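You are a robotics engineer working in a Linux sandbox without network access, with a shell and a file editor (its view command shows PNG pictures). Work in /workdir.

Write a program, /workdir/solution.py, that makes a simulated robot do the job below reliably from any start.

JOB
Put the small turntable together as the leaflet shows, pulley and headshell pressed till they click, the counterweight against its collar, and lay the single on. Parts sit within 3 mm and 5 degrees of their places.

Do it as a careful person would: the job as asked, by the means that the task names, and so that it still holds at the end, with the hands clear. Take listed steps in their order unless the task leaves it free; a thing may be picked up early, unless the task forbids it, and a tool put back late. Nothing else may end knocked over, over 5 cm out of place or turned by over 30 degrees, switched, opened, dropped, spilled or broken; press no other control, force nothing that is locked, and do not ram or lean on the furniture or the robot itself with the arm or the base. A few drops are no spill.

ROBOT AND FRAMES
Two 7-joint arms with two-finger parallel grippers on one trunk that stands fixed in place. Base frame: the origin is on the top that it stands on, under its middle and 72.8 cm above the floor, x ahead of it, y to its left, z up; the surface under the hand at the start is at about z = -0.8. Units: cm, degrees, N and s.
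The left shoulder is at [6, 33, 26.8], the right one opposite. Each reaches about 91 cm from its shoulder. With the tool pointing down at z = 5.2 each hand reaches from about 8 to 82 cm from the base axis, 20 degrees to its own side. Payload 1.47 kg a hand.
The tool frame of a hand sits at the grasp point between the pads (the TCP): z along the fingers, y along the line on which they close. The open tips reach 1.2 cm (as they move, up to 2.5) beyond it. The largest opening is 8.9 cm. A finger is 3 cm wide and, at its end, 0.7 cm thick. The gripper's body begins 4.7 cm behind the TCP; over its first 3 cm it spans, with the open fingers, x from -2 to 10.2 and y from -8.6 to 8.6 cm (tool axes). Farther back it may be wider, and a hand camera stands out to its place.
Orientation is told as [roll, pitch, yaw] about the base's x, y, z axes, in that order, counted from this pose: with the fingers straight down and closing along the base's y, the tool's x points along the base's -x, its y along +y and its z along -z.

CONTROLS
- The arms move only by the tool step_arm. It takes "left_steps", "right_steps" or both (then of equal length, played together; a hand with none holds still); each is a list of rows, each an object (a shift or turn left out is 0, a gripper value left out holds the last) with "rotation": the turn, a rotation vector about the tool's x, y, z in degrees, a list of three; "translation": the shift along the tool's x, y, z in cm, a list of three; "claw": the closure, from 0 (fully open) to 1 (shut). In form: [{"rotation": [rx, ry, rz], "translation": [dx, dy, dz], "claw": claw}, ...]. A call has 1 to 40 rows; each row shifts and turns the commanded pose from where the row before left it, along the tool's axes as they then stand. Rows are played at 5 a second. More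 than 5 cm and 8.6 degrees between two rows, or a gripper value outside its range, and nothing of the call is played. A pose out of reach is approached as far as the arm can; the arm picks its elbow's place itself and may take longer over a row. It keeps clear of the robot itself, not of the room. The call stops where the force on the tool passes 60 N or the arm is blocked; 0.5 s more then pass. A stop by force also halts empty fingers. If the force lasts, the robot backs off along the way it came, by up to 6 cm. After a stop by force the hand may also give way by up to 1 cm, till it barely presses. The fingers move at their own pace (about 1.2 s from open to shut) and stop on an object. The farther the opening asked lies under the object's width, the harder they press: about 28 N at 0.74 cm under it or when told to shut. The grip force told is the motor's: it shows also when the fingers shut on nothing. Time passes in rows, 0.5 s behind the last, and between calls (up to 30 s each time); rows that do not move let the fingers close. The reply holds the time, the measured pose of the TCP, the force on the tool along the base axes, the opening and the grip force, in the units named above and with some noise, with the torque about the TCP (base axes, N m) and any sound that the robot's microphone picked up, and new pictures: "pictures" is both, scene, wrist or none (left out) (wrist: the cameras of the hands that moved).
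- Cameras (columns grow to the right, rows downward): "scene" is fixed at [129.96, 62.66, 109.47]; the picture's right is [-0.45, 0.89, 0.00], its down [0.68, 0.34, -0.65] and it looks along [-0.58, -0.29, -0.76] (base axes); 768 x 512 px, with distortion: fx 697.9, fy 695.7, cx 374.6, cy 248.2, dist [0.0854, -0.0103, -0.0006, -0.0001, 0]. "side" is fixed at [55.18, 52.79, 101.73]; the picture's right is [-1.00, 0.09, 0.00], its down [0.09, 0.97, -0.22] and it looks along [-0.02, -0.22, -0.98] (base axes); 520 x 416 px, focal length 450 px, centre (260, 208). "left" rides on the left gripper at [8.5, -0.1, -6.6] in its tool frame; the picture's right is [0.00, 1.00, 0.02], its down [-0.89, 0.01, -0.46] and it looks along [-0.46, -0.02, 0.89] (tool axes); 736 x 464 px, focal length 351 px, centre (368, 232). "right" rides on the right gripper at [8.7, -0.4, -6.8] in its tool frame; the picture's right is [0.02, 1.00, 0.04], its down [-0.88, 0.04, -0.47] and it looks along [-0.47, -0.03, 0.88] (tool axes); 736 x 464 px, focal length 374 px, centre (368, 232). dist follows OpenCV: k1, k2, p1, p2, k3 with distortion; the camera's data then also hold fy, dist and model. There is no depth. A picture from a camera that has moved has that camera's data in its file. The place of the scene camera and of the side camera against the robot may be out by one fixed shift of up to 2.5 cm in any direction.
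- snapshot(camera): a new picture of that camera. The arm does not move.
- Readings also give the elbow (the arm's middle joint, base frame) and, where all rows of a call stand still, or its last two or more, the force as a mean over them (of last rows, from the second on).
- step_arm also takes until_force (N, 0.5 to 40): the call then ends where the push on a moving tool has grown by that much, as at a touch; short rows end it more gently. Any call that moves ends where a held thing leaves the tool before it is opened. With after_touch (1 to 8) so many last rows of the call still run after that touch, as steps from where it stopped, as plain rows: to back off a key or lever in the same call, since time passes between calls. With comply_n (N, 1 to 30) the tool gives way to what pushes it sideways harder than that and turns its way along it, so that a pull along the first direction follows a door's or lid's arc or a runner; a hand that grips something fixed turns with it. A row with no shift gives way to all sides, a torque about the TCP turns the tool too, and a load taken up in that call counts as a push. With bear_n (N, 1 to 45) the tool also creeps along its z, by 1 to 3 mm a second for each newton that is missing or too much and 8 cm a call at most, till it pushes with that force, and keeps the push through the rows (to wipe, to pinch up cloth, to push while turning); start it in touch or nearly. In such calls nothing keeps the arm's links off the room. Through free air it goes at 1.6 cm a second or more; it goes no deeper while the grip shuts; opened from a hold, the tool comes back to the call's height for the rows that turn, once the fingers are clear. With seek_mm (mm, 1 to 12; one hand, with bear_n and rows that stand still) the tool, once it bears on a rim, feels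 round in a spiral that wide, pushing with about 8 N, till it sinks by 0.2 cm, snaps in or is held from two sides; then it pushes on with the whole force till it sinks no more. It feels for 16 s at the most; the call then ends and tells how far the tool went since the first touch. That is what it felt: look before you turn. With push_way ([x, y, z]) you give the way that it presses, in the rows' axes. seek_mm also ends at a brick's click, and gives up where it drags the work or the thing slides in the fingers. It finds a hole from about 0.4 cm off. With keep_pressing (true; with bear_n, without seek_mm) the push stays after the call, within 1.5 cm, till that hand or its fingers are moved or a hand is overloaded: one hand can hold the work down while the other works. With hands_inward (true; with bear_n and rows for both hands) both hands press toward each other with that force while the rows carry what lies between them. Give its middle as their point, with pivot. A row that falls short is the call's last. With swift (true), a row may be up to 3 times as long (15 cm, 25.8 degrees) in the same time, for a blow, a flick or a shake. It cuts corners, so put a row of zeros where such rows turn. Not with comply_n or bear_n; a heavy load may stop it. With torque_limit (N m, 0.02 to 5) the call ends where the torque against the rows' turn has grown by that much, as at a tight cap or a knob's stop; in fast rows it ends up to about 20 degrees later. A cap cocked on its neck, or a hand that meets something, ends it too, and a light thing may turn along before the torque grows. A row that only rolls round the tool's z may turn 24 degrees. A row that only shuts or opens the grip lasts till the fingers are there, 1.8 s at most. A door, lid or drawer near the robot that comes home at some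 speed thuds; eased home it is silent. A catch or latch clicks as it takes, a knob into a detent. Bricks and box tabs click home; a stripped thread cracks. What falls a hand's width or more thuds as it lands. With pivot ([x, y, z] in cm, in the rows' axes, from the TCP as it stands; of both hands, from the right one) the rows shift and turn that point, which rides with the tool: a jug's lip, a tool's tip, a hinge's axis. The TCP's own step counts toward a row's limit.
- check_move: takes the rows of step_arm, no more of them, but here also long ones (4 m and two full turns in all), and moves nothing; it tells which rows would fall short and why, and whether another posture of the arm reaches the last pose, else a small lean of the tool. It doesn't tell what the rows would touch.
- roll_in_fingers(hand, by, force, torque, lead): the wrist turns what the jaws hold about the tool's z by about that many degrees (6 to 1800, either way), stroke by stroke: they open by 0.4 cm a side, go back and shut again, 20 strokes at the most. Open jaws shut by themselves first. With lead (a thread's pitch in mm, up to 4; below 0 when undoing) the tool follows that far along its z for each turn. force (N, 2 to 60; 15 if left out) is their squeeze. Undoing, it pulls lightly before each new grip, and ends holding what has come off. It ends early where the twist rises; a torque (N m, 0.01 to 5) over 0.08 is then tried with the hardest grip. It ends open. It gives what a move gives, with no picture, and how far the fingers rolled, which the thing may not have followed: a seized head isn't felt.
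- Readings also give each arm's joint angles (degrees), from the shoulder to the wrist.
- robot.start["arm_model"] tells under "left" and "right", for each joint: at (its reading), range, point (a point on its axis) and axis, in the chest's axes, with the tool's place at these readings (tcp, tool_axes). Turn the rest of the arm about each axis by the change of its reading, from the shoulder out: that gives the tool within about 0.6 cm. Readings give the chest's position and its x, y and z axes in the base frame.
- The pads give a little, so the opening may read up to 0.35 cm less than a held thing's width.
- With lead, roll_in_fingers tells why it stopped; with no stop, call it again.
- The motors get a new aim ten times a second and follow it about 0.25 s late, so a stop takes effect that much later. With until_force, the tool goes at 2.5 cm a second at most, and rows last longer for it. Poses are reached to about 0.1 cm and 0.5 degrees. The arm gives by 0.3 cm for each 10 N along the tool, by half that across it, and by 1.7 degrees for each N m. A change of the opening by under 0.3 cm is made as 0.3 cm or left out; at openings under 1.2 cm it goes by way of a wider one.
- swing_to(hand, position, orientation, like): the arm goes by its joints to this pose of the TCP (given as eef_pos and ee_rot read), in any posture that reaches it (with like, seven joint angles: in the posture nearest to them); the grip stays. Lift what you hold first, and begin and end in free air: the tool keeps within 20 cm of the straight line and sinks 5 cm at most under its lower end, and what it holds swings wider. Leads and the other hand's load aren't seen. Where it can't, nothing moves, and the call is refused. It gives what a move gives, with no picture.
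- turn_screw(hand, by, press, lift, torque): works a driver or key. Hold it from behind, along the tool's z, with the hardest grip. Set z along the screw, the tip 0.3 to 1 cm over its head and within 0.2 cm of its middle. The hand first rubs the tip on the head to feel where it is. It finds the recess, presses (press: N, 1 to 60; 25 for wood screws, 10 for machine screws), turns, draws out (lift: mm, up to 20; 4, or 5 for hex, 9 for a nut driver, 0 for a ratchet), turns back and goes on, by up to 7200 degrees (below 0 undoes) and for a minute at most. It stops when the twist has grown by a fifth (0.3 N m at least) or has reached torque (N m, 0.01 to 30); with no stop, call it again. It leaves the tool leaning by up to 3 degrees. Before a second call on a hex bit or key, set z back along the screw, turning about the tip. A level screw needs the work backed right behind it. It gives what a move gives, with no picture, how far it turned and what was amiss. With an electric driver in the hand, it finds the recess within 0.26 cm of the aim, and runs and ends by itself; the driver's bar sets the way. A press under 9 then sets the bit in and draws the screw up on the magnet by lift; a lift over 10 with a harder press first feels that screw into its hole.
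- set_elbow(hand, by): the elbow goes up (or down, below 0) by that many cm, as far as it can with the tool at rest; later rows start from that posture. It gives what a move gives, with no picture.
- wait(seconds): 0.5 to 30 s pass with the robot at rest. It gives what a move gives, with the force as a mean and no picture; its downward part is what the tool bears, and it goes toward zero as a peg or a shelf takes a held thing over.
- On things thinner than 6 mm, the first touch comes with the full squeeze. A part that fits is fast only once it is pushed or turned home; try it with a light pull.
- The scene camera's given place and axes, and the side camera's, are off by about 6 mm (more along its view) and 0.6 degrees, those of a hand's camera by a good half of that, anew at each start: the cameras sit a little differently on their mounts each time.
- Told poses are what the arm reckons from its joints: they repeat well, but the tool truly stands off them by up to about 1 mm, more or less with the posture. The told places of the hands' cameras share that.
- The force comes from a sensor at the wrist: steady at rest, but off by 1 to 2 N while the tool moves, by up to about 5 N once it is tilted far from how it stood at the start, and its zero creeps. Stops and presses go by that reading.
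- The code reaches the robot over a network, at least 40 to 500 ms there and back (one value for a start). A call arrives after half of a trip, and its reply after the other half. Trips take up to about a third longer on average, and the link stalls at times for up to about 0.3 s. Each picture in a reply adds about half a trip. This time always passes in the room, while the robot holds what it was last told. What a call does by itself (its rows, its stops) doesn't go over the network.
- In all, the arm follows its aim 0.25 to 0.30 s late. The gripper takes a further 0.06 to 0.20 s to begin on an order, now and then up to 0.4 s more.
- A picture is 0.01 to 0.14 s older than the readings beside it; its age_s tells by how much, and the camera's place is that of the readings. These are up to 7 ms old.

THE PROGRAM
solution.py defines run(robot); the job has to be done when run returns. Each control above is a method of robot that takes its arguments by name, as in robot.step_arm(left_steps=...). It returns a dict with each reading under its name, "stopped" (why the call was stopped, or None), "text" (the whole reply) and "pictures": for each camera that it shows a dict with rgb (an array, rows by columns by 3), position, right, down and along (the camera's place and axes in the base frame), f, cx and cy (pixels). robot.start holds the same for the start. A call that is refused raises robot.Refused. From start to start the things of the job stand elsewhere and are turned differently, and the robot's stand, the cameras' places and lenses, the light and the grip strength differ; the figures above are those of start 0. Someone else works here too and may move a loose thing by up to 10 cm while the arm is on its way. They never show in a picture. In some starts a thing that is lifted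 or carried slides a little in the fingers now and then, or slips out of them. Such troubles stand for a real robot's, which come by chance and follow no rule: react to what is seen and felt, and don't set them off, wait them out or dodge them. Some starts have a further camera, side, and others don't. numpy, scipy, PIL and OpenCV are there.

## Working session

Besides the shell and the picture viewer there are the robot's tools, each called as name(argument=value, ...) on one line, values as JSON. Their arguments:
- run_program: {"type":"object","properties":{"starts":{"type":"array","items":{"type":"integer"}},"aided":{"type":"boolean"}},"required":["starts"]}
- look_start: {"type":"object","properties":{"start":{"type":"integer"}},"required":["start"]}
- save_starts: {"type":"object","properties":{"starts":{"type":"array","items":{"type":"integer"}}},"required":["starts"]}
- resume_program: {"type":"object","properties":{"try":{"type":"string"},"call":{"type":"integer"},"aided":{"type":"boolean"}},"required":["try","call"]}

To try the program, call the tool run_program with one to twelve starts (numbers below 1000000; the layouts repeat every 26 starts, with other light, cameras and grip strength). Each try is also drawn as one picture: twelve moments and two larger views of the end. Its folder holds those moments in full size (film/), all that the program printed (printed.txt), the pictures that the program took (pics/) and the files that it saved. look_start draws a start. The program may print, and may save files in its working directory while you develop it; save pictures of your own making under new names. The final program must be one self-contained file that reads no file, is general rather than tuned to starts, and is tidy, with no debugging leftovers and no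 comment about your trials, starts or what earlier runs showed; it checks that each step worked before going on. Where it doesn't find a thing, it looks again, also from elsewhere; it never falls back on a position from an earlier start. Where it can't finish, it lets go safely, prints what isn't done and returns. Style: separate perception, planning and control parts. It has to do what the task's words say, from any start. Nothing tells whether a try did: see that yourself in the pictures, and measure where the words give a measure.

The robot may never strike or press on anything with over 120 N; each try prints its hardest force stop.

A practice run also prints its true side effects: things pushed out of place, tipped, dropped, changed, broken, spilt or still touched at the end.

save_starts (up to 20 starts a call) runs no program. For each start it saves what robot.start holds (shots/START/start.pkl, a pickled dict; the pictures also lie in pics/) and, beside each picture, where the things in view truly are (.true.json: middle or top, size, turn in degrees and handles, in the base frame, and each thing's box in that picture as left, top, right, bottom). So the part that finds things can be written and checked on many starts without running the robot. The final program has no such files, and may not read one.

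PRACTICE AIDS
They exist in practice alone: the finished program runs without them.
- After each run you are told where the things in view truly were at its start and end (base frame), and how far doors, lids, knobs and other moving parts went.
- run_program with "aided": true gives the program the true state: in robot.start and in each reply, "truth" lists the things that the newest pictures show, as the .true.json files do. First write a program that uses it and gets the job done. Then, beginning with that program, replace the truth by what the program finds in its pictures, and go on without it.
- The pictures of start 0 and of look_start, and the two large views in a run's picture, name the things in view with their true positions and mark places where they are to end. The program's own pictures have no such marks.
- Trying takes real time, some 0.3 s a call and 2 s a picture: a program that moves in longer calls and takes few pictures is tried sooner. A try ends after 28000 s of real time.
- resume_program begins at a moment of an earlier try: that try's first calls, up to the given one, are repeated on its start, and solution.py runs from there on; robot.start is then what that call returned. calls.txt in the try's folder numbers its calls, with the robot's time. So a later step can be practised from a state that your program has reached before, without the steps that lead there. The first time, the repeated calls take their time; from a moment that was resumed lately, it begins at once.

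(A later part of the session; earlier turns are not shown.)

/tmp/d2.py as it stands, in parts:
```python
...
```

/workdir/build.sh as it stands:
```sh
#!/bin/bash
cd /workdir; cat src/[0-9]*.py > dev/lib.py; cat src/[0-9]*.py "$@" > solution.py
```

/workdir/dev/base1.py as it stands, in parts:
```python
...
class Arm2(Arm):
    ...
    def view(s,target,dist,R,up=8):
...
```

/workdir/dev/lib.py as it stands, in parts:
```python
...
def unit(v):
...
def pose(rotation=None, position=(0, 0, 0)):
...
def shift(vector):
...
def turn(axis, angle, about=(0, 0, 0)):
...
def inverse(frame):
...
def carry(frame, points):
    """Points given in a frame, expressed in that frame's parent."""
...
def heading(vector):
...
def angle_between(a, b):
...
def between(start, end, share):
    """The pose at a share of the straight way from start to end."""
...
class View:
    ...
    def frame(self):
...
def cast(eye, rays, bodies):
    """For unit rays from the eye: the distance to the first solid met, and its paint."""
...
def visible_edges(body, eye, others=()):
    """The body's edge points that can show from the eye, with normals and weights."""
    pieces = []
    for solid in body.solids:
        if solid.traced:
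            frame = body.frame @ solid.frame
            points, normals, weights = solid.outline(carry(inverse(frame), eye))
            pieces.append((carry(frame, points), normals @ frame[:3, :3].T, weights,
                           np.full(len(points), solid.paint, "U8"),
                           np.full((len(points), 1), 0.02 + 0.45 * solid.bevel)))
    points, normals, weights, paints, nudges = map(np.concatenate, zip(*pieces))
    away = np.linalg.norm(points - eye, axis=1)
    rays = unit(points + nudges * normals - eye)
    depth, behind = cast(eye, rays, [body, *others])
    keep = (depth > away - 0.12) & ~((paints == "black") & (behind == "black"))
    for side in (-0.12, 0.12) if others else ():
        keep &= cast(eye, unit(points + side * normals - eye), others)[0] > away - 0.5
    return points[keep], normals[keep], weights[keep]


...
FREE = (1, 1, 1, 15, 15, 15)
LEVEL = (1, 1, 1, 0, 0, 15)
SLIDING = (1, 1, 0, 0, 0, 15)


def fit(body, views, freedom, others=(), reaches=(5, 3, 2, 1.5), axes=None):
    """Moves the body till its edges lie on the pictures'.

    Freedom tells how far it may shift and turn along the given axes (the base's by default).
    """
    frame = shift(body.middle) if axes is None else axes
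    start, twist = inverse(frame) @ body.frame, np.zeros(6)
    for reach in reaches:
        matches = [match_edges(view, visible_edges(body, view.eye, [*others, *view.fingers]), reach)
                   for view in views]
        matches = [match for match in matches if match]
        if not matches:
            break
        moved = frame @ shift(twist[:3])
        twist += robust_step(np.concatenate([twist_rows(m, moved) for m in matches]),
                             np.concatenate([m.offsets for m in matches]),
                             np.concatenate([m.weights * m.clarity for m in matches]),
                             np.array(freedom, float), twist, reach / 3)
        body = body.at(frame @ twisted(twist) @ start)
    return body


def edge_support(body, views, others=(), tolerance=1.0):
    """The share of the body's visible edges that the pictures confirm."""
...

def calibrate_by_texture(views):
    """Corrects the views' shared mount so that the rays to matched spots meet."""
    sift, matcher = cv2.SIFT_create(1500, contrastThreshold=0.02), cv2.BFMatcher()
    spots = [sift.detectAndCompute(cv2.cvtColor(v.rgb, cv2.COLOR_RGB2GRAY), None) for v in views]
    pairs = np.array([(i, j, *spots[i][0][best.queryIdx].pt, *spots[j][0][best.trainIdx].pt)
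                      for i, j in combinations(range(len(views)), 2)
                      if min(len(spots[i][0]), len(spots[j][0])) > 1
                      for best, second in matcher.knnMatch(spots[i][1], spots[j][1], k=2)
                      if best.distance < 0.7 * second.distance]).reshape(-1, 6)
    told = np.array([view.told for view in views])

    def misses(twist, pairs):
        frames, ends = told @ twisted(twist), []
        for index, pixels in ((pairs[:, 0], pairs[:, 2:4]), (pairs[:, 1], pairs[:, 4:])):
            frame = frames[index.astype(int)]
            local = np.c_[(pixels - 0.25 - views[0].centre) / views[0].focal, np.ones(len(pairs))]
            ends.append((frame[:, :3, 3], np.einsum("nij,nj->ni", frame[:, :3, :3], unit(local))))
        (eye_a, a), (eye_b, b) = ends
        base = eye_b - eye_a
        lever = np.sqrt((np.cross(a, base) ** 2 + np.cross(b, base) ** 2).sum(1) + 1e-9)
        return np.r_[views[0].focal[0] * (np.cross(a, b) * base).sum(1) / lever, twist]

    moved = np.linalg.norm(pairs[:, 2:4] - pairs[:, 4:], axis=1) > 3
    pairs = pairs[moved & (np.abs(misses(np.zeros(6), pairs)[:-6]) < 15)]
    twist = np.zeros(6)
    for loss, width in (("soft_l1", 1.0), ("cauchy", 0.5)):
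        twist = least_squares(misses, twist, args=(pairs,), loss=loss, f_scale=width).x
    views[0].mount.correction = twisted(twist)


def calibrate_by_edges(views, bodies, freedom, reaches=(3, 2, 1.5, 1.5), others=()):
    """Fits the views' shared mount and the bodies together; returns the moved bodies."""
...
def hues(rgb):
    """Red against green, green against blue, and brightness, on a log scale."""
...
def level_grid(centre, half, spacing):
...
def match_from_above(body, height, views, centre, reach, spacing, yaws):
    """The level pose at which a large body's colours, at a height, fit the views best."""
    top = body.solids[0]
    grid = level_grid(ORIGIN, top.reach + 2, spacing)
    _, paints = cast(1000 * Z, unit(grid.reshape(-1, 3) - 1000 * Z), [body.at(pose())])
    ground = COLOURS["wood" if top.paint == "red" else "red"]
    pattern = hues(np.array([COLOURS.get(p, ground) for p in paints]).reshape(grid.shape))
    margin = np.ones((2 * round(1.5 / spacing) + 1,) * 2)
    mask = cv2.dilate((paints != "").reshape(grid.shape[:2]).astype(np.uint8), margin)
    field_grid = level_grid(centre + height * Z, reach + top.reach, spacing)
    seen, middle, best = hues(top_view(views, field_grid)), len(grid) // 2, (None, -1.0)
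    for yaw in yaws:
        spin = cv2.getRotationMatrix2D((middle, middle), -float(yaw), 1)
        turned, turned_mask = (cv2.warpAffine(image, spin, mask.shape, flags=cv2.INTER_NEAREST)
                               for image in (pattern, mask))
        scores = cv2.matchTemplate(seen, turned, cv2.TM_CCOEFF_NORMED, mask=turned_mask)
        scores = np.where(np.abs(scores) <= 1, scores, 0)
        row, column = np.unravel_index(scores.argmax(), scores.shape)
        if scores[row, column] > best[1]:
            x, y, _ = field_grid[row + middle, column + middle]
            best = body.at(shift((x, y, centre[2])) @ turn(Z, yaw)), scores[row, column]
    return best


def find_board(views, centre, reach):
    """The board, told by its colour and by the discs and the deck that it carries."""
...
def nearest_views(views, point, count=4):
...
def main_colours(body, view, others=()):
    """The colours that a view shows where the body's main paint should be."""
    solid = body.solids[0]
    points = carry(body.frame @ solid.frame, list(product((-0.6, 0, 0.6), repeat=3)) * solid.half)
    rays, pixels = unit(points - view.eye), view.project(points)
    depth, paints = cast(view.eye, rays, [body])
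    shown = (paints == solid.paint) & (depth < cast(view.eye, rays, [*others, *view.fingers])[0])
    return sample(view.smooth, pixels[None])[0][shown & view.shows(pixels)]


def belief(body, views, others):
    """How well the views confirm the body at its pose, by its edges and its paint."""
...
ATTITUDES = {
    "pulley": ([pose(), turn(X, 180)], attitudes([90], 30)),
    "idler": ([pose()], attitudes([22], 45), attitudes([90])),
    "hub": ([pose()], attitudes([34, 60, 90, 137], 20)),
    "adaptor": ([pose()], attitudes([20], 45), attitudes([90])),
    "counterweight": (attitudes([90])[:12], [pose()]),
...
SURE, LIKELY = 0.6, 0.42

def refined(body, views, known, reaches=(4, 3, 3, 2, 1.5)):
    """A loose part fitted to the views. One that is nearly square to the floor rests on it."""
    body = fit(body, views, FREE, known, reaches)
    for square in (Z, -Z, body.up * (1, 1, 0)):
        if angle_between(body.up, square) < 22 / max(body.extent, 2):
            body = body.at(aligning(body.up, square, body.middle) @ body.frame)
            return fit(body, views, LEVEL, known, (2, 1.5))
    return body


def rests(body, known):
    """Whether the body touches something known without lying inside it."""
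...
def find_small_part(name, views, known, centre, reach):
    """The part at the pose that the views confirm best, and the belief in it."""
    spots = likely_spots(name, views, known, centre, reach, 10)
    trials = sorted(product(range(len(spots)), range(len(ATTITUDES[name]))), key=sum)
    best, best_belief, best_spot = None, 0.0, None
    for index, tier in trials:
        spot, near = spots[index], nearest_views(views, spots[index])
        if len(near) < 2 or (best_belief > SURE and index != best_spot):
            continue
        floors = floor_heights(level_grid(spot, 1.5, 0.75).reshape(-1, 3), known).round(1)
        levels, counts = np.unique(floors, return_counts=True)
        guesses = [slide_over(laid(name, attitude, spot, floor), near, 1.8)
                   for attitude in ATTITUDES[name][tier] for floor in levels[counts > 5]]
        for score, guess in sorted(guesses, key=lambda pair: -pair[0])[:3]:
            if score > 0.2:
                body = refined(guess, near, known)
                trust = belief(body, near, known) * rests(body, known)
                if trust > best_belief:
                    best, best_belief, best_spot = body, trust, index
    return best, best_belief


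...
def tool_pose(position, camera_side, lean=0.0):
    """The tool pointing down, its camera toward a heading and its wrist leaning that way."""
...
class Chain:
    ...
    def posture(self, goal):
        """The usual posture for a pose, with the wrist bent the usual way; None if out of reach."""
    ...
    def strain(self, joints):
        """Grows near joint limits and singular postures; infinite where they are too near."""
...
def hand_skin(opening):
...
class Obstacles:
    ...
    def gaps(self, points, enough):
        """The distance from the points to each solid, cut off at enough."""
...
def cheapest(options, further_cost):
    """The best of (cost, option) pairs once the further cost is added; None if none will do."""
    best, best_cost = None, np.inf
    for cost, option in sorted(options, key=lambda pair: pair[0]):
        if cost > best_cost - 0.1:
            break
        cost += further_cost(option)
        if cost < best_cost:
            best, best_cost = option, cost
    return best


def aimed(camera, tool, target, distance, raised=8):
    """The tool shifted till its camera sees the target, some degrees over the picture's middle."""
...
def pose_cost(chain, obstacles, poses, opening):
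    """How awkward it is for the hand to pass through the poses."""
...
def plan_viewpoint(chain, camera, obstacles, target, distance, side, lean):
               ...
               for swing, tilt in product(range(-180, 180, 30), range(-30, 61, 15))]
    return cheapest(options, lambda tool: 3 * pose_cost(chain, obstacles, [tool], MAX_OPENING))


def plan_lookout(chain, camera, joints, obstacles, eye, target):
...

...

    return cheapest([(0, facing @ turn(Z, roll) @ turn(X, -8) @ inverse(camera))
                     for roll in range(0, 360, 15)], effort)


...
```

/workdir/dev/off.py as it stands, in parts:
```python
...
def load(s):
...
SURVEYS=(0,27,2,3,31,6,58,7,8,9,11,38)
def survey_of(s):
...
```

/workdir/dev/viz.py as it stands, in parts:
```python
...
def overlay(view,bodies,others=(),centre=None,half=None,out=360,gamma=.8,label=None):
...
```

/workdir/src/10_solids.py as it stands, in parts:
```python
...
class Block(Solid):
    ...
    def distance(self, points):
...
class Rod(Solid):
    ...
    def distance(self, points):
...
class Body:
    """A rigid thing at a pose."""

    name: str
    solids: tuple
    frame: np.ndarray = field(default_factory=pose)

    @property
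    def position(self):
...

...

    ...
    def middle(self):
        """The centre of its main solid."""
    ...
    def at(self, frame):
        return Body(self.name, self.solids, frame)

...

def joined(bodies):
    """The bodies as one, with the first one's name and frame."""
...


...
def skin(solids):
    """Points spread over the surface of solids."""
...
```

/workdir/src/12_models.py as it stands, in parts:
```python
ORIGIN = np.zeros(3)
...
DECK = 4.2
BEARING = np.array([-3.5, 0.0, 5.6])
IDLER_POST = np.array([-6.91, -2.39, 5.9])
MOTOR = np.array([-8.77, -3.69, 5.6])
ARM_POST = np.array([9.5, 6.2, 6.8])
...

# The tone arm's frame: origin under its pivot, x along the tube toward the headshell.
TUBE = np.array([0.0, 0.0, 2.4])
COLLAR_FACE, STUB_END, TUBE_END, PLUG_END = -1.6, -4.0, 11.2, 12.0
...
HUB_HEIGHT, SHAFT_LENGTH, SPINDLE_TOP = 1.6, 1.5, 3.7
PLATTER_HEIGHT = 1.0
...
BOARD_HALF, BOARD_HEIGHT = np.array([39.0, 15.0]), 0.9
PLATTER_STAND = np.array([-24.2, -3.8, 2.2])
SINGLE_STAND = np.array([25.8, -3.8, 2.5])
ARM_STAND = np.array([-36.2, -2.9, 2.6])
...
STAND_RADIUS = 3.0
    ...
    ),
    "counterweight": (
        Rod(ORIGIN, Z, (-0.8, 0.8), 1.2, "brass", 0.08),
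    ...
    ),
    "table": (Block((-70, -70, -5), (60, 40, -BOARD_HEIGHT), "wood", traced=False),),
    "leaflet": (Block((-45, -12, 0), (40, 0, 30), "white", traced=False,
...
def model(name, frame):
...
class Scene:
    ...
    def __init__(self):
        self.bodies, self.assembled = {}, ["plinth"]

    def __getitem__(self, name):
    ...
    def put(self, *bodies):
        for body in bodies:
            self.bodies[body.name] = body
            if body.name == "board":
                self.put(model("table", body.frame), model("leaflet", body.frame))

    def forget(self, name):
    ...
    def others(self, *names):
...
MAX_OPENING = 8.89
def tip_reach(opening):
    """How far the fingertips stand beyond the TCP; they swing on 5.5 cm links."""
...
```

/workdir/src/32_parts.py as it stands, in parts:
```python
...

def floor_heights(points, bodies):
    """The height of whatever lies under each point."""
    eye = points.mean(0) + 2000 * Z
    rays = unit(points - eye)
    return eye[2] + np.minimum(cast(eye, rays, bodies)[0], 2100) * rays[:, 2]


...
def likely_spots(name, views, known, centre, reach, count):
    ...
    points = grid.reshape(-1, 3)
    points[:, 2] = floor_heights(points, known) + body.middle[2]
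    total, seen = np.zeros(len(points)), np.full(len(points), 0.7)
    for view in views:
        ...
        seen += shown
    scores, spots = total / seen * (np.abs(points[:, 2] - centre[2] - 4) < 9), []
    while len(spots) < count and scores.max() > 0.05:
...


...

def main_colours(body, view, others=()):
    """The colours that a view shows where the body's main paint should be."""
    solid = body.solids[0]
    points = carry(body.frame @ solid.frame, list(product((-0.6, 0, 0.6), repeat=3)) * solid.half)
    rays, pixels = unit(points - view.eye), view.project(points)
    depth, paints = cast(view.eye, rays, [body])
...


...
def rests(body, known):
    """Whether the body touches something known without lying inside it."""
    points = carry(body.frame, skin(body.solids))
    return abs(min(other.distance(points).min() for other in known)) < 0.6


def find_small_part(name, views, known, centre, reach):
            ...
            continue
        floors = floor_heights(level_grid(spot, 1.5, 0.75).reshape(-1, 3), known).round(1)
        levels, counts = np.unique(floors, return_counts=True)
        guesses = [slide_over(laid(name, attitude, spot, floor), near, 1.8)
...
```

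View /tmp/m.png

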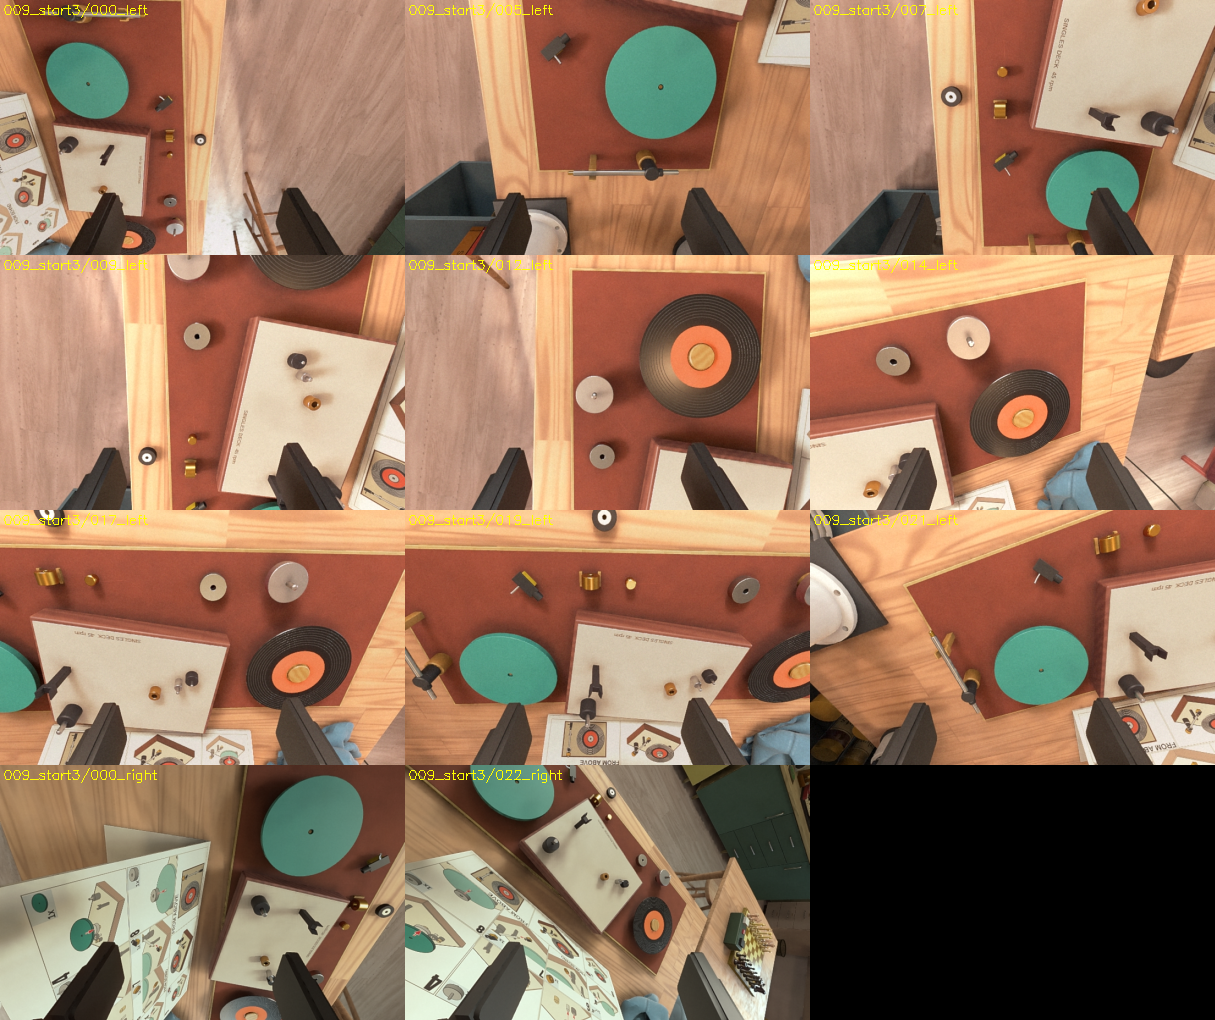

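```bash
cd /workdir && python3 - <<'E'
import re
p='src/32_parts.py';s=open(p).read()
s=s.replace('''def floor_heights(points, bodies):
    """The height of whatever lies under each point."""
    eye = points.mean(0) + 2000 * Z
    rays = unit(points - eye)
    return eye[2] + np.minimum(cast(eye, rays, bodies)[0], 2100) * rays[:, 2]
''','''def floor_under(points, bodies):
    """The height and the paint of whatever lies under each point."""
    eye = points.mean(0) + 2000 * Z
    rays = unit(points - eye)
    depth, paints = cast(eye, rays, bodies)
    return eye[2] + np.minimum(depth, 2100) * rays[:, 2], paints
''')
s=s.replace('''    points[:, 2] = floor_heights(points, known) + body.middle[2]
''','''    floors, paints = floor_under(points, known)
    points[:, 2] = floors + body.middle[2]
    alike = (paints == body.solids[0].paint).reshape(grid.shape[:2]).astype(np.float32)
    unexplained = cv2.blur(alike, (5, 5)).ravel() < 0.15
''')
s=s.replace('''    scores, spots = total / seen * (np.abs(points[:, 2] - centre[2] - 4) < 9), []''','''    scores, spots = total / seen * unexplained * (paints != ""), []''')
s=s.replace('''def main_colours(body, view, others=()):
    """The colours that a view shows where the body's main paint should be."""
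    solid = body.solids[0]
    points = carry(body.frame @ solid.frame, list(product((-0.6, 0, 0.6), repeat=3)) * solid.half)
''','''def core(body):
    """Points well inside the body's main solid."""
    solid = body.solids[0]
    return carry(body.frame @ solid.frame, list(product((-0.6, 0, 0.6), repeat=3)) * solid.half)


def main_colours(body, view, others=()):
    """The colours that a view shows where the body's main paint should be."""
    solid, points = body.solids[0], core(body)
''')
s=s.replace('''    points = carry(body.frame, skin(body.solids))
    return abs(min(other.distance(points).min() for other in known)) < 0.6
''','''    outer, inner = (np.min([other.distance(points) for other in known], axis=0)
                    for points in (carry(body.frame, skin(body.solids)), core(body)))
    return outer.min() < 0.6 and np.mean(inner < 0) < 0.2
''')
s=s.replace('''        floors = floor_heights(level_grid(spot, 1.5, 0.75).reshape(-1, 3), known).round(1)
        levels, counts = np.unique(floors, return_counts=True)''','''        floors, _ = floor_under(level_grid(spot, 1.5, 0.75).reshape(-1, 3), known)
        levels, counts = np.unique(floors.round(1), return_counts=True)''')
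open(p,'w').write(s)
p='src/12_models.py';s=open(p).read()
s=s.replace('Block((-70, -70, -5), (60, 40, -BOARD_HEIGHT)','Block((-52, -32, -5), (52, 28, -BOARD_HEIGHT)')
s=s.replace('''self.put(model("table", body.frame), model("leaflet", body.frame))''','''self.put(model("table", body.frame))''')
open(p,'w').write(s)
E
./build.sh; export OMP_NUM_THREADS=1 OPENBLAS_NUM_THREADS=1; python3 /tmp/d2.py 0 > /tmp/o0 2>&1 & python3 /tmp/d2.py 1 > /tmp/o1 2>&1; wait; cat /tmp/o0 /tmp/o1
```

```text
0 28s arm 0.73 | hub #0 0.77 e0.09 t0/0 alt 0.49 | ada #0 0.70 e0.06 t16/20 alt 0.41 | idl #1 0.88 e0.06 t0/0 alt 0.44 | hea #0 0.63 e0.03 t0/90 alt 0.34 | cou #0 0.62 e0.07 t89/90 alt 0.32 | pul #0 0.65 e0.14 t0/0 alt 0.16
2 29s arm 0.78 | hub #0 0.62 e0.11 t0/0 alt 0.35 | ada #0 0.74 e0.09 t19/21 alt 0.51 | idl #2 0.96 e0.06 t0/0 alt 0.33 | hea #0 0.74 e0.07 t0/90 alt 0.29 | cou #0 0.68 e0.07 t90/90 alt 0.43 | pul #0 0.67 e0.16 t0/0 alt 0.39
31 30s arm 0.79 | hub #0 0.72 e0.02 t0/0 alt 0.45 | ada #0 0.83 e0.08 t0/0 alt 0.37 | idl #1 0.91 e0.07 t0/0 alt 0.58 | hea #0 0.69 e0.03 t0/90 alt 0.36 | cou #0 0.74 e0.05 t89/90 alt 0.37 | pul #0 0.67 e0.05 t0/0 alt 0.35
58 32s arm 0.81 | hub #3 0.58 e0.23 t90/90 alt 0.37 | ada #0 0.82 e0.02 t0/0 alt 0.50 | idl #2 0.96 e0.09 t0/0 alt 0.42 | hea #0 0.77 e0.03 t0/90 alt 0.36 | cou #0 0.73 e0.12 t89/90 alt 0.26 | pul #0 0.72 e0.13 t0/0 alt 0.00
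8 33s arm 0.81 | hub #0 0.74 e0.07 t0/0 alt 0.39 | ada #0 0.81 e0.06 t0/0 alt 0.50 | idl #1 0.95 e0.02 t0/0 alt 0.66 | hea #0 0.77 e0.07 t0/90 alt 0.39 | cou #0 0.76 e0.12 t90/90 alt 0.32 | pul #0 0.88 e0.10 t0/0 alt 0.33
11 38s arm 0.81 | hub #0 0.70 e0.14 t0/0 alt 0.42 | ada #0 0.86 e0.11 t0/0 alt 0.56 | idl #2 0.97 e0.11 t0/0 alt 0.49 | hea #0 0.81 e0.05 t0/90 alt 0.41 | cou #0 0.78 e0.05 t90/90 alt 0.34 | pul #0 0.73 e0.14 t0/0 alt 0.37
27 33s arm 0.75 | hub #0 0.79 e0.07 t0/0 alt 0.31 | ada #0 0.86 e0.01 t0/0 alt 0.47 | idl #2 0.97 e0.08 t0/0 alt 0.45 | hea #0 0.77 e0.03 t0/90 alt 0.35 | cou #0 0.74 e0.04 t90/90 alt 0.41 | pul #0 0.74 e0.09 t0/0 alt 0.26
3 34s arm 0.80 | hub #0 0.81 e0.13 t0/0 alt 0.38 | ada #0 0.85 e0.07 t0/0 alt 0.46 | idl #7 0.96 e0.10 t0/0 alt 0.43 | hea #0 0.79 e0.13 t0/90 alt 0.47 | cou #0 0.70 e0.07 t90/90 alt 0.39 | pul #0 0.69 e0.13 t0/0 alt 0.37
6 26s arm 0.67 | hub #0 0.73 e0.19 t56/55 alt 0.37 | ada #0 0.84 e0.14 t0/0 alt 0.55 | idl #3 0.95 e0.16 t0/0 alt 0.75 | hea #0 0.77 e0.08 t0/90 alt 0.35 | cou #0 0.78 e0.18 t90/90 alt 0.31 | pul #0 0.67 e0.16 t0/0 alt 0.30
7 27s arm 0.82 | hub #0 0.83 e0.10 t0/0 alt 0.34 | ada #0 0.72 e0.09 t15/16 alt 0.61 | idl #2 0.96 e0.05 t21/21 alt 0.43 | hea #0 0.81 e0.05 t0/90 alt 0.37 | cou #0 0.77 e0.03 t89/90 alt 0.32 | pul #0 0.75 e0.07 t0/0 alt 0.40
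9 39s arm 0.79 | hub #0 0.78 e0.11 t0/0 alt 0.45 | ada #0 0.76 e0.08 t14/18 alt 0.52 | idl #2 0.95 e0.06 t22/23 alt 0.61 | hea #0 0.76 e0.08 t0/90 alt 0.41 | cou #0 0.75 e0.11 t89/90 alt 0.40 | pul #0 0.79 e0.16 t0/0 alt 0.43
38 34s arm 0.70 | hub #0 0.70 e0.17 t0/0 alt 0.42 | ada #0 0.83 e0.15 t0/0 alt 0.50 | idl #2 0.91 e0.11 t0/0 alt 0.49 | hea #0 0.72 e0.09 t0/90 alt 0.39 | cou #0 0.67 e0.11 t90/90 alt 0.43 | pul #0 0.65 e0.11 t0/0 alt 0.39
```

```bash
cd /workdir && cat > /tmp/d3.py <<'E'
exec(open('/workdir/dev/off.py').read())
ims=[];OUT={}
for s in SURVEYS[int(sys.argv[1])::2]:
    V,S=survey_of(s)
    S.put(fit(model('tone arm',S['board'].frame@shift(ARM_STAND)@turn(Z,90)),V,LEVEL,S.others()))
    N=('hub','adaptor','headshell','idler','counterweight','pulley')
    for n in N: S.put(find_small_part(n,V,S.others(),S['board'].position,45)[0])
    alts=[]
    for n in N:
        b,tr=find_small_part(n,V,S.others(),S['board'].position,45)
        if b: alts.append((n,b.frame))
        if tr>.42:
            v=nearest_views(V,b.middle)[0];ims.append(overlay(v,[b],S.others(),b.middle,4,150,label='%d %s %.2f'%(s,n[:3],tr)))
    OUT[s]=([(b.name,b.frame) for b in S.others()],alts)
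pickle.dump((ims,OUT),open('/tmp/d3_%s.pkl'%sys.argv[1],'wb'))
E
export OMP_NUM_THREADS=1 OPENBLAS_NUM_THREADS=1; python3 /tmp/d3.py 0 & python3 /tmp/d3.py 1; wait; python3 -c "
import pickle,cv2,numpy as np
I=sum((pickle.load(open(f'/tmp/d3_{k}.pkl','rb'))[0] for k in (0,1)),[])
while len(I)%8: I.append(0*I[0])
cv2.imwrite('/tmp/m.png',np.vstack([np.hstack(I[i:i+8]) for i in range(0,len(I),8)]))"
```

```text
Traceback (most recent call last):
  File "/tmp/d3.py", line 13, in <module>
    v=nearest_views(V,b.middle)[0];ims.append(overlay(v,[b],S.others(),b.middle,4,150,label='%d %s %.2f'%(s,n[:3],tr)))
      ~~~~~~~~~~~~~~~~~~~~~~~~~^^^
IndexError: list index out of range
Traceback (most recent call last):
  File "<string>", line 3, in <module>
    I=sum((pickle.load(open(f'/tmp/d3_{k}.pkl','rb'))[0] for k in (0,1)),[])
  File "<string>", line 3, in <genexpr>
    I=sum((pickle.load(open(f'/tmp/d3_{k}.pkl','rb'))[0] for k in (0,1)),[])
                       ~~~~^^^^^^^^^^^^^^^^^^^^^^^^^
FileNotFoundError: [Errno 2] No such file or directory: '/tmp/d3_1.pkl'
```

View /tmp/m.png

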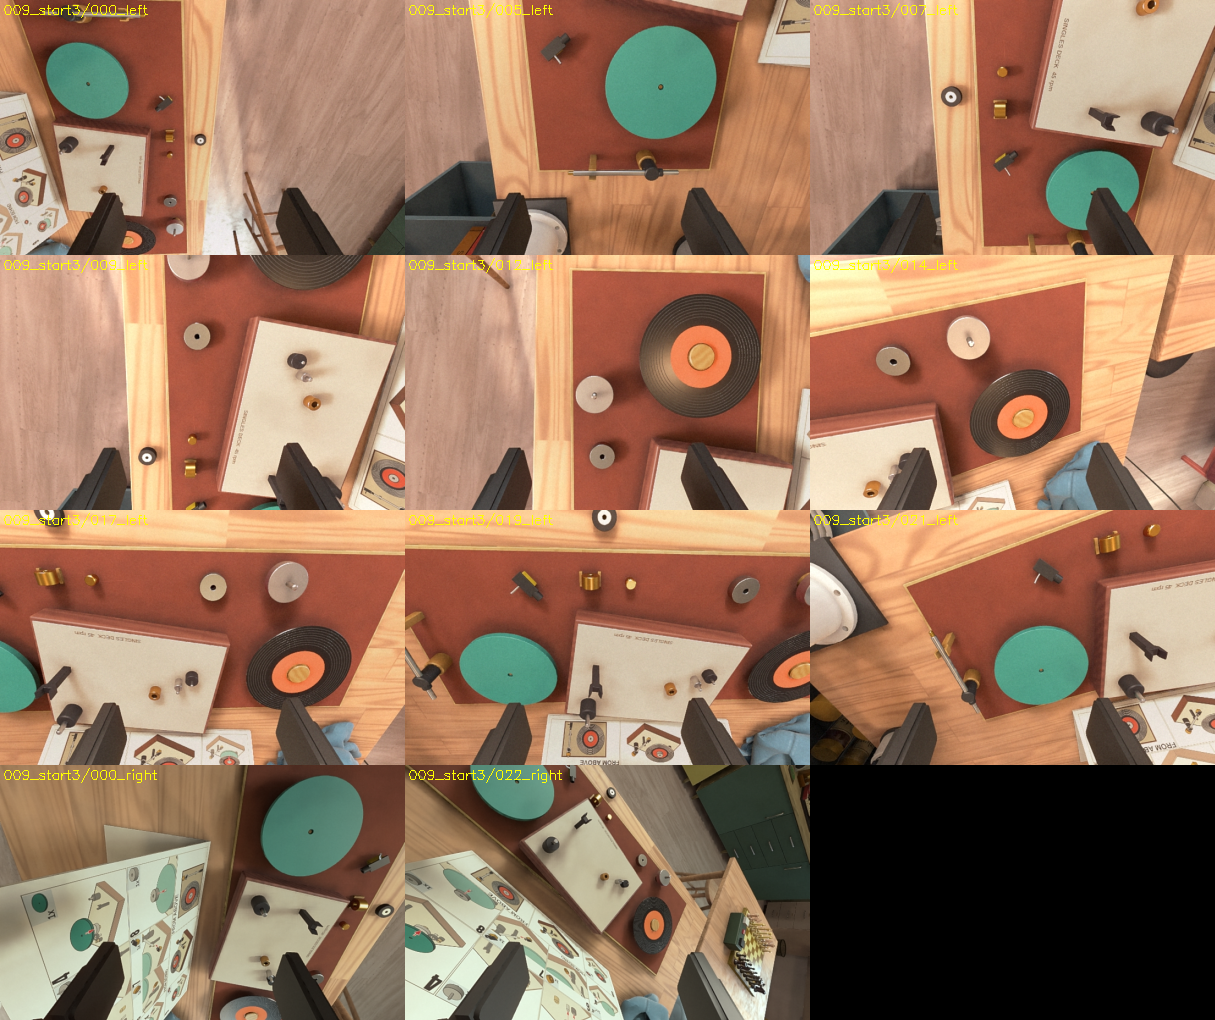

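```bash
cd /workdir && python3 -c "
import pickle,cv2,numpy as np
I=sum((pickle.load(open(f'/tmp/d3_{k}.pkl','rb'))[0] for k in (0,)),[])
while len(I)%7: I.append(0*I[0])
cv2.imwrite('/tmp/m.png',np.vstack([np.hstack(I[i:i+7]) for i in range(0,len(I),7)]))"
```

```text
(no output)
```

View /tmp/m.png

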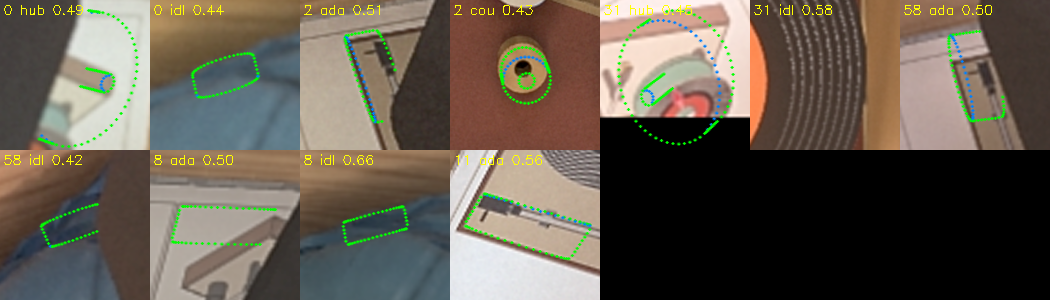

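```bash
cd /workdir && python3 - <<'E'
def sub(p,*pairs):
    s=open(p).read()
    for a,b in zip(pairs[::2],pairs[1::2]):
        assert s.count(a)==1,(p,a,s.count(a));s=s.replace(a,b)
    open(p,'w').write(s)
import inspect
open('dev/ed.py','w').write('''def sub(p,*pairs):
    import glob
    p=glob.glob('/workdir/src/'+p+'*')[0] if p.isdigit() else p
    s=open(p).read()
    for a,b in zip(pairs[::2],pairs[1::2]):
        assert s.count(a)==1,(p,a,s.count(a));s=s.replace(a,b)
    open(p,'w').write(s)
''')
sub('src/12_models.py','Block((-52, -32, -5), (52, 28, -BOARD_HEIGHT)','Block((-52, -19, -5), (52, 28, -BOARD_HEIGHT)',
'''        self.bodies, self.assembled = {}, ["plinth"]
''','''        self.bodies, self.last_seen, self.assembled = {}, {}, ["plinth"]
''','''            self.bodies[body.name] = body
''','''            self.bodies[body.name], self.last_seen[body.name] = body, body.middle
''')
sub('src/20_vision.py','''    """The body's edge points that can show from the eye, with normals and weights."""
    pieces = []
''','''    """The body's edge points that can show from the eye, with normals and weights."""
    pieces, others = [], apart_from(body, others)
''','''def calibrate_by_texture(views):''','''def best_fit(body, views, freedom, others):
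    """The better of a fit that looks near and one that looks far, and its support."""
    near, far = (fit(body, views, freedom, others, reaches) for reaches in (NEAR, FAR))
    near_support, far_support = (edge_support(b, views, others) for b in (near, far))
    return (far, far_support) if far_support > near_support + 0.03 else (near, near_support)


def calibrate_by_texture(views):''','''SLIDING = (1, 1, 0, 0, 0, 15)
''','''SLIDING = (1, 1, 0, 0, 0, 15)
NEAR, FAR = (5, 3, 2, 1.5), (20, 14, 9, 5, 3, 2, 1.5)
''','others=(), reaches=(5, 3, 2, 1.5), axes=None):','others=(), reaches=NEAR):',
'''    Freedom tells how far it may shift and turn along the given axes (the base's by default).
    """
    frame = shift(body.middle) if axes is None else axes
''','''    Freedom tells how far it may shift and turn: along the base's axes, or the tool's if held.
    """
    frame = shift(body.middle) if body.grip is None else body.grip
''')
sub('src/10_solids.py','''    """A rigid thing at a pose."""
''','''    """A rigid thing at a pose. While it is held, grip is the frame between the pads."""
''','''    frame: np.ndarray = field(default_factory=pose)
''','''    frame: np.ndarray = field(default_factory=pose)
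    grip: np.ndarray = None
''','return Body(self.name, self.solids, frame)','return Body(self.name, self.solids, frame, self.grip)',
'''def joined(bodies):''','''def apart_from(body, bodies):
    return [other for other in bodies if other.name != body.name]


def joined(bodies):''')
sub('src/32_parts.py','''    shown = (paints == solid.paint) & (depth < cast(view.eye, rays, [*others, *view.fingers])[0])
''','''    cover, _ = cast(view.eye, rays, apart_from(body, [*others, *view.fingers]))
    shown = (paints == solid.paint) & (depth < cover)
''','''def refined(body, views, known, reaches=(4, 3, 3, 2, 1.5)):
    """A loose part fitted to the views. One that is nearly square to the floor rests on it."""
    body = fit(body, views, FREE, known, reaches)
''','''def squared(body, views, known):
    """A loose part that seems nearly square to the floor, fitted as resting on it."""
''','''                body = refined(guess, near, known)
                trust = belief(body, near, known) * rests(body, known)
''','''                body = squared(fit(guess, near, FREE, known, (4, 3, 3, 2, 1.5)), near, known)
                plausible = rests(body, known) and len(nearest_views(near, body.middle)) > 1
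                trust = belief(body, near, known) * plausible * 0.9 ** tier
''','''    """The part at the pose that the views confirm best, and the belief in it."""''','''    """The part at the pose that the views confirm best; None if none is likely."""''',
'best, best_belief, best_spot = None, 0.0, None','best, best_belief, best_spot = None, LIKELY, None','    return best, best_belief\n','    return best\n')
E
cat > src/34_layout.py <<'E'
PARTS = ("platter", "single", "tone arm", "hub", "adaptor", "headshell", "idler", "counterweight",
         "pulley")
STANDS = {"platter": shift(PLATTER_STAND), "single": shift(SINGLE_STAND),
          "tone arm": shift(ARM_STAND) @ turn(Z, 90)}


def find_plinth(assembly, views, centre, reach, freedom):
    """The plinth with what it carries; None if the views do not show it."""
    rough, _ = match_from_above(assembly, DECK, views, centre, reach, 0.5, range(0, 360, 4))
    guesses = [fit(rough.at(rough.frame @ turn(Z, flip)), views, freedom, (), FAR[1:])
               for flip in (0, 180)]
    supports = [edge_support(guess, views) for guess in guesses]
    return guesses[np.argmax(supports)] if max(supports) > LIKELY else None


def confirmed(body, views, known, freedom=FREE):
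    """The loose part fitted anew near its pose; None if the views do not show it there."""
    body = squared(best_fit(body, views, freedom, known)[0], views, known)
    return body if belief(body, views, known) > LIKELY else None


def find_disc(name, views, known, centre, reach):
    """A disc near the centre, at whichever height the views agree on it."""
    matches = [match_from_above(model(name, pose()), 0.5, views, centre * (1, 1, 0) + height * Z,
                                reach, 0.5, [0]) for height in range(0, 12, 2)]
    rough, _ = max(matches, key=lambda match: match[1])
    return confirmed(fit(rough, views, FREE, known, FAR[:2]), views, known)


def find_layout(views, centre):
    """The board, the plinth and the parts on stands; this also calibrates the views' camera."""
    calibrate_by_texture(views)
    board, _ = find_board(views, centre, 20)
    plinth = find_plinth(model("plinth", pose()), views, board.position, 25, LEVEL)
    if plinth is None:
        return [board]
    deck = np.concatenate([main_colours(plinth, view) for view in views])
    views[0].mount.deck = np.median(hues(deck), axis=0)
    board = board.at(shift((plinth.position - board.position) * Z) @ board.frame)
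    board = fit(board, views, (2, 2, 0.1, 0, 0, 5), [plinth], FAR[1:])
    parts = [confirmed(model(name, board.frame @ stand), views, [board, plinth], LEVEL)
             for name, stand in STANDS.items()]
    return calibrate_by_edges(views, [board, plinth, *filter(None, parts)], LEVEL)


def review(scene, names, views, centre, reach):
    """Checks the named parts that the views show, and searches near the centre for missing ones."""
    for name in names:
        near = nearest_views(views, scene[name].middle) if name in scene else []
        if len(near) > 1:
            body = confirmed(scene[name], near, scene.others())
            scene.put(body) if body else scene.forget(name)
    for name in names:
        if name not in scene:
            search = find_small_part if name in ATTITUDES else find_disc
            scene.put(*filter(None, [search(name, views, scene.others(), centre, reach)]))


E
cat > src/45_grasps.py <<'E'
@dataclass(eq=False)
class Grasp:
    """The tool's pose in a part's frame, the part's width there and how awkward it is."""

    tool: np.ndarray
    width: float
    cost: float = 0.0
    play: float = 1.2

    @property
    def opening(self):
        return self.width + self.play

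    def path(self, part):
        """The tool's poses from a few cm off to the grip."""
        return [part.frame @ self.tool @ shift(-back * Z) for back in (3, 1.2, 0)]


@dataclass(eq=False)
class Scoop(Grasp):
    """A grasp of a disc's rim: the lower finger slips under it at a slant and tips the disc up."""

    slant: float = 35.0

    def path(self, part):
        entry = turn(Y, self.slant, -part.extent * X) @ shift((self.play / 2 - 0.2) * Z)
        tipped = turn(Y, self.slant - 20, STAND_RADIUS * X)
        entry, grip = (part.frame @ frame @ self.tool for frame in (entry, tipped))
        return [entry @ shift(-4 * Z), entry, between(entry, grip, 0.5), grip]


def pinch(point, camera_side, lean, width, floor, aside=0.0):
    """A grasp round a point from above whose lowest finger corner comes down to floor."""
    tilt = np.radians(lean)
    aside = aside or np.clip(lean / 30, -0.8, 0.8)
    depth = (point[2] - floor - 1.5 * abs(np.sin(tilt)) + aside * np.sin(tilt)) / np.cos(tilt)
    depth = min(depth, 2.0)
    tool = tool_pose(point, camera_side, lean) @ shift((-aside, 0, depth - tip_reach(width)))
    return Grasp(tool, width, (lean / 30) ** 2 + 4 * max(0.45 - depth, 0))


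def round_grasps(width, height, floor, leans=(0, -12, -22, -32, 15)):
    """Grasps across an upright round part."""
    return [pinch(height / 2 * Z, 0, lean, width, floor) for lean in leans]


def counterweight_grasps():
    """Grasps across its round side with the face that leads, -z, at the fingers' edge."""
    lying = turn(Y, 90)
    grasps = [pinch(ORIGIN, 0, 0, 2.4, floor, 0.45) for floor in (-0.53, -0.95)]
    return [Grasp(lying @ grasp.tool, grasp.width, cost) for grasp, cost in zip(grasps, (2, 0))]


def rim_grasps(radius, thickness, bite, play):
    """The fingers over and under a disc's rim, the tool pointing along the disc's x."""
    grip = np.array([bite - radius - tip_reach(thickness), 0, thickness / 2])
    return [Scoop(pose(np.column_stack([up * Y, up * Z, X]), grip), thickness, cost, play, slant)
            for up in (1, -1) for cost, slant in ((0, 35), (5, 42))]


@dataclass(eq=False)
class Fitting:
    """How one part goes on: onto what, where there, which way (own axes) and how far.

    Tilt is how it stands in its seat when it is let go, and slack how far the fingers then open.
    """

    name: str
    carrier: str
    seat: np.ndarray
    way: np.ndarray
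    travel: float
    grasps: list
    spin_step: int = 15
    reversible: bool = False
    clicks: bool = False
    push: float = 0.0
    tilt: np.ndarray = field(default_factory=pose)
    slack: float = 1.0

    @property
    def is_disc(self):
        return isinstance(self.grasps[0], Scoop)

    @property
    def spins(self):
        return [turn(Z, angle) for angle in range(0, 360, self.spin_step)]

    def seated(self, scene):
        return model(self.name, scene[self.carrier].frame @ self.seat)

    def direction(self, scene):
        return self.seated(scene).frame[:3, :3] @ self.way

    def shortfall(self, scene, part):
        """How far the part has still to go into its seat, and how far it lies beside the way."""
        offset, way = self.seated(scene).position - part.position, self.direction(scene)
        return offset @ way, np.linalg.norm(np.cross(offset, way))

    def tool_at(self, scene, spin, held, gap):
        """The tool's pose when the part, held at a pose in the tool, is a gap short of its seat."""
        return self.seated(scene).frame @ spin @ shift(-gap * self.way) @ self.tilt @ inverse(held)


FITTINGS = (
    Fitting("pulley", "plinth", shift(MOTOR), -Z, 1.0, round_grasps(1.4, 1.4, 0.25),
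            clicks=True, push=45),
    Fitting("idler", "plinth", shift(IDLER_POST), -Z, 1.1, round_grasps(3.0, 1.0, 0.13)),
    Fitting("hub", "plinth", shift(BEARING), -Z, SHAFT_LENGTH,
            round_grasps(5.2, HUB_HEIGHT, -0.7, (0, -12, -22, -32, -45, 15, 30, 45))),
    Fitting("platter", "hub", shift(HUB_HEIGHT * Z), -Z, SPINDLE_TOP - HUB_HEIGHT,
            rim_grasps(7.5, PLATTER_HEIGHT, 2.0, 2.0), spin_step=5),
    Fitting("tone arm", "plinth", shift(ARM_POST) @ turn(Z, -90), -Z, 1.9,
            [pinch(1.9 * Z, 0, lean, 2.2, 0.4) for lean in (0, -10, -20, -30, 15)], spin_step=360),
    Fitting("counterweight", "tone arm", shift(TUBE + (COLLAR_FACE - 0.8) * X) @ turn(Y, -90), -Z,
            COLLAR_FACE - STUB_END, counterweight_grasps(), reversible=True, push=20),
    Fitting("headshell", "tone arm", shift(TUBE + TUBE_END * X), -X, PLUG_END - TUBE_END,
            [pinch(np.array([1.2, 0, 0.2]), 180, 0, 1.6, -1.0)], spin_step=360,
            clicks=True, push=20),
    Fitting("adaptor", "hub", shift((HUB_HEIGHT + PLATTER_HEIGHT) * Z), -Z, 1.1,
            round_grasps(3.7, 1.4, 0.2)),
    Fitting("single", "adaptor", pose(), -Z, 1.2, rim_grasps(8.75, 0.18, 2.0, 1.8), spin_step=5,
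            tilt=turn(Y, 3.8, 7.5 * X), slack=0.5),
)


E
cat > src/47_handling.py <<'E'
def slant_cost(tool):
    return (angle_between(tool[:3, 2], -Z) / 60) ** 2


def plan_placing(chain, obstacles, scene, fitting, held, width):
    """How to spin the part, held at a pose in the tool, in its seat, and what that costs."""

    def effort(spin):
        path = [fitting.tool_at(scene, spin, held, gap) for gap in (fitting.travel + 1, 1, 0)]
        path.append(path[-1] @ shift(-4 * Z))
        return pose_cost(chain, obstacles, path, width + fitting.slack)

    return cheapest([(slant_cost(fitting.tool_at(scene, spin, held, 0)), spin)
                     for spin in fitting.spins], effort)


def twins(fitting, part):
    """The part in all the frames in which it looks the same."""
    frame = part.frame
    if len(fitting.spins) > 1:
        frame = frame @ turn(Z, heading(frame[2, :3]))
    flips = [turn(X, 180, part.solids[0].frame[:3, 3])] if fitting.reversible else []
    return [part.at(frame @ flip @ spin) for flip in [pose(), *flips] for spin in fitting.spins]


def grasp_cost(chain, obstacles, part, grasp):
    """How awkward it is to take the part so. It is judged a little above where it seems to lie."""
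    sunk = -obstacles.gaps(carry(part.frame, skin(part.solids)), 1).min()
    path = [shift(np.clip(sunk + 0.05, 0, 0.25) * Z) @ tool for tool in grasp.path(part)]
    crowding = obstacles.crowding(hand_skin(grasp.width), path[-1:])
    if crowding == np.inf:
        return np.inf
    return crowding / 3 + pose_cost(chain, obstacles, path, grasp.opening)


def plan_picking(chain, obstacles, scene, fitting):
    """The twin of the part and the grasp that serve best both to take it and to fit it."""

    @lru_cache(maxsize=None)
    def placing_cost(grasp):
        return plan_placing(chain, obstacles, scene, fitting, inverse(grasp.tool), grasp.width)[1]

    def effort(option):
        cost = grasp_cost(chain, obstacles, *option)
        return cost if cost == np.inf else cost + placing_cost(option[1])

    return cheapest([(grasp.cost + slant_cost(part.frame @ grasp.tool), (part, grasp))
                     for part in twins(fitting, scene[fitting.name]) for grasp in fitting.grasps],
                    effort)[0]


E
python3 - <<'E'
exec(open('/workdir/dev/ed.py').read())
sub('42','''    """The best of (cost, option) pairs once the further cost is added; None if none will do."""''','''    """The best option of (cost, option) pairs, or None, and its cost with the further one added."""''',
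'''            best, best_cost = option, cost
    return best
''','''            best, best_cost = option, cost
    return best, best_cost
''','[tool], MAX_OPENING))\n','''[tool], MAX_OPENING))[0]


def plan_close_look(chain, camera, obstacles, riders, tool, part):
    """A pose, turned like the tool, from which the camera looks past the fingers at the part."""

    def effort(goal):
        joints = chain.posture(goal)
        if joints is None or obstacles.gaps(carry(goal, riders), 2).min() < 2:
            return np.inf
        return chain.strain(joints)

    distance = 15 + min(part.extent, 6)
    options = [(farther / 5 + (19 - raised) / 10,
                aimed(camera, tool, part.middle, distance + farther, raised))
               for farther, raised in product((0, 3, 6, 10), (19, 10, 0))]
    options += [(4 + height / 5, shift(height * Z) @ tool) for height in (5, 8, 12)]
    return cheapest(options, effort)[0]
''','for roll in range(0, 360, 15)], effort)','for roll in range(0, 360, 15)], effort)[0]')
E
grep -n "def rim_grasp" -A4 dev/lib.py; python3 mont.py /tmp/m.png 4 0.4 $(ls runs/007_start1/pics/*.png | sed -n '10,21p')
```

```text
1197:def rim_grasp(radius, thickness, bite):
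1198-    """The fingers over and under a disc's rim, the tool level and pointing along the disc's x."""
1199-    grip = np.array([bite - radius - tip_reach(thickness), 0, thickness / 2])
1200-    return [Grasp(pose(np.column_stack([up * Y, up * Z, X]), grip), thickness) for up in (1, -1)]
1201-
```

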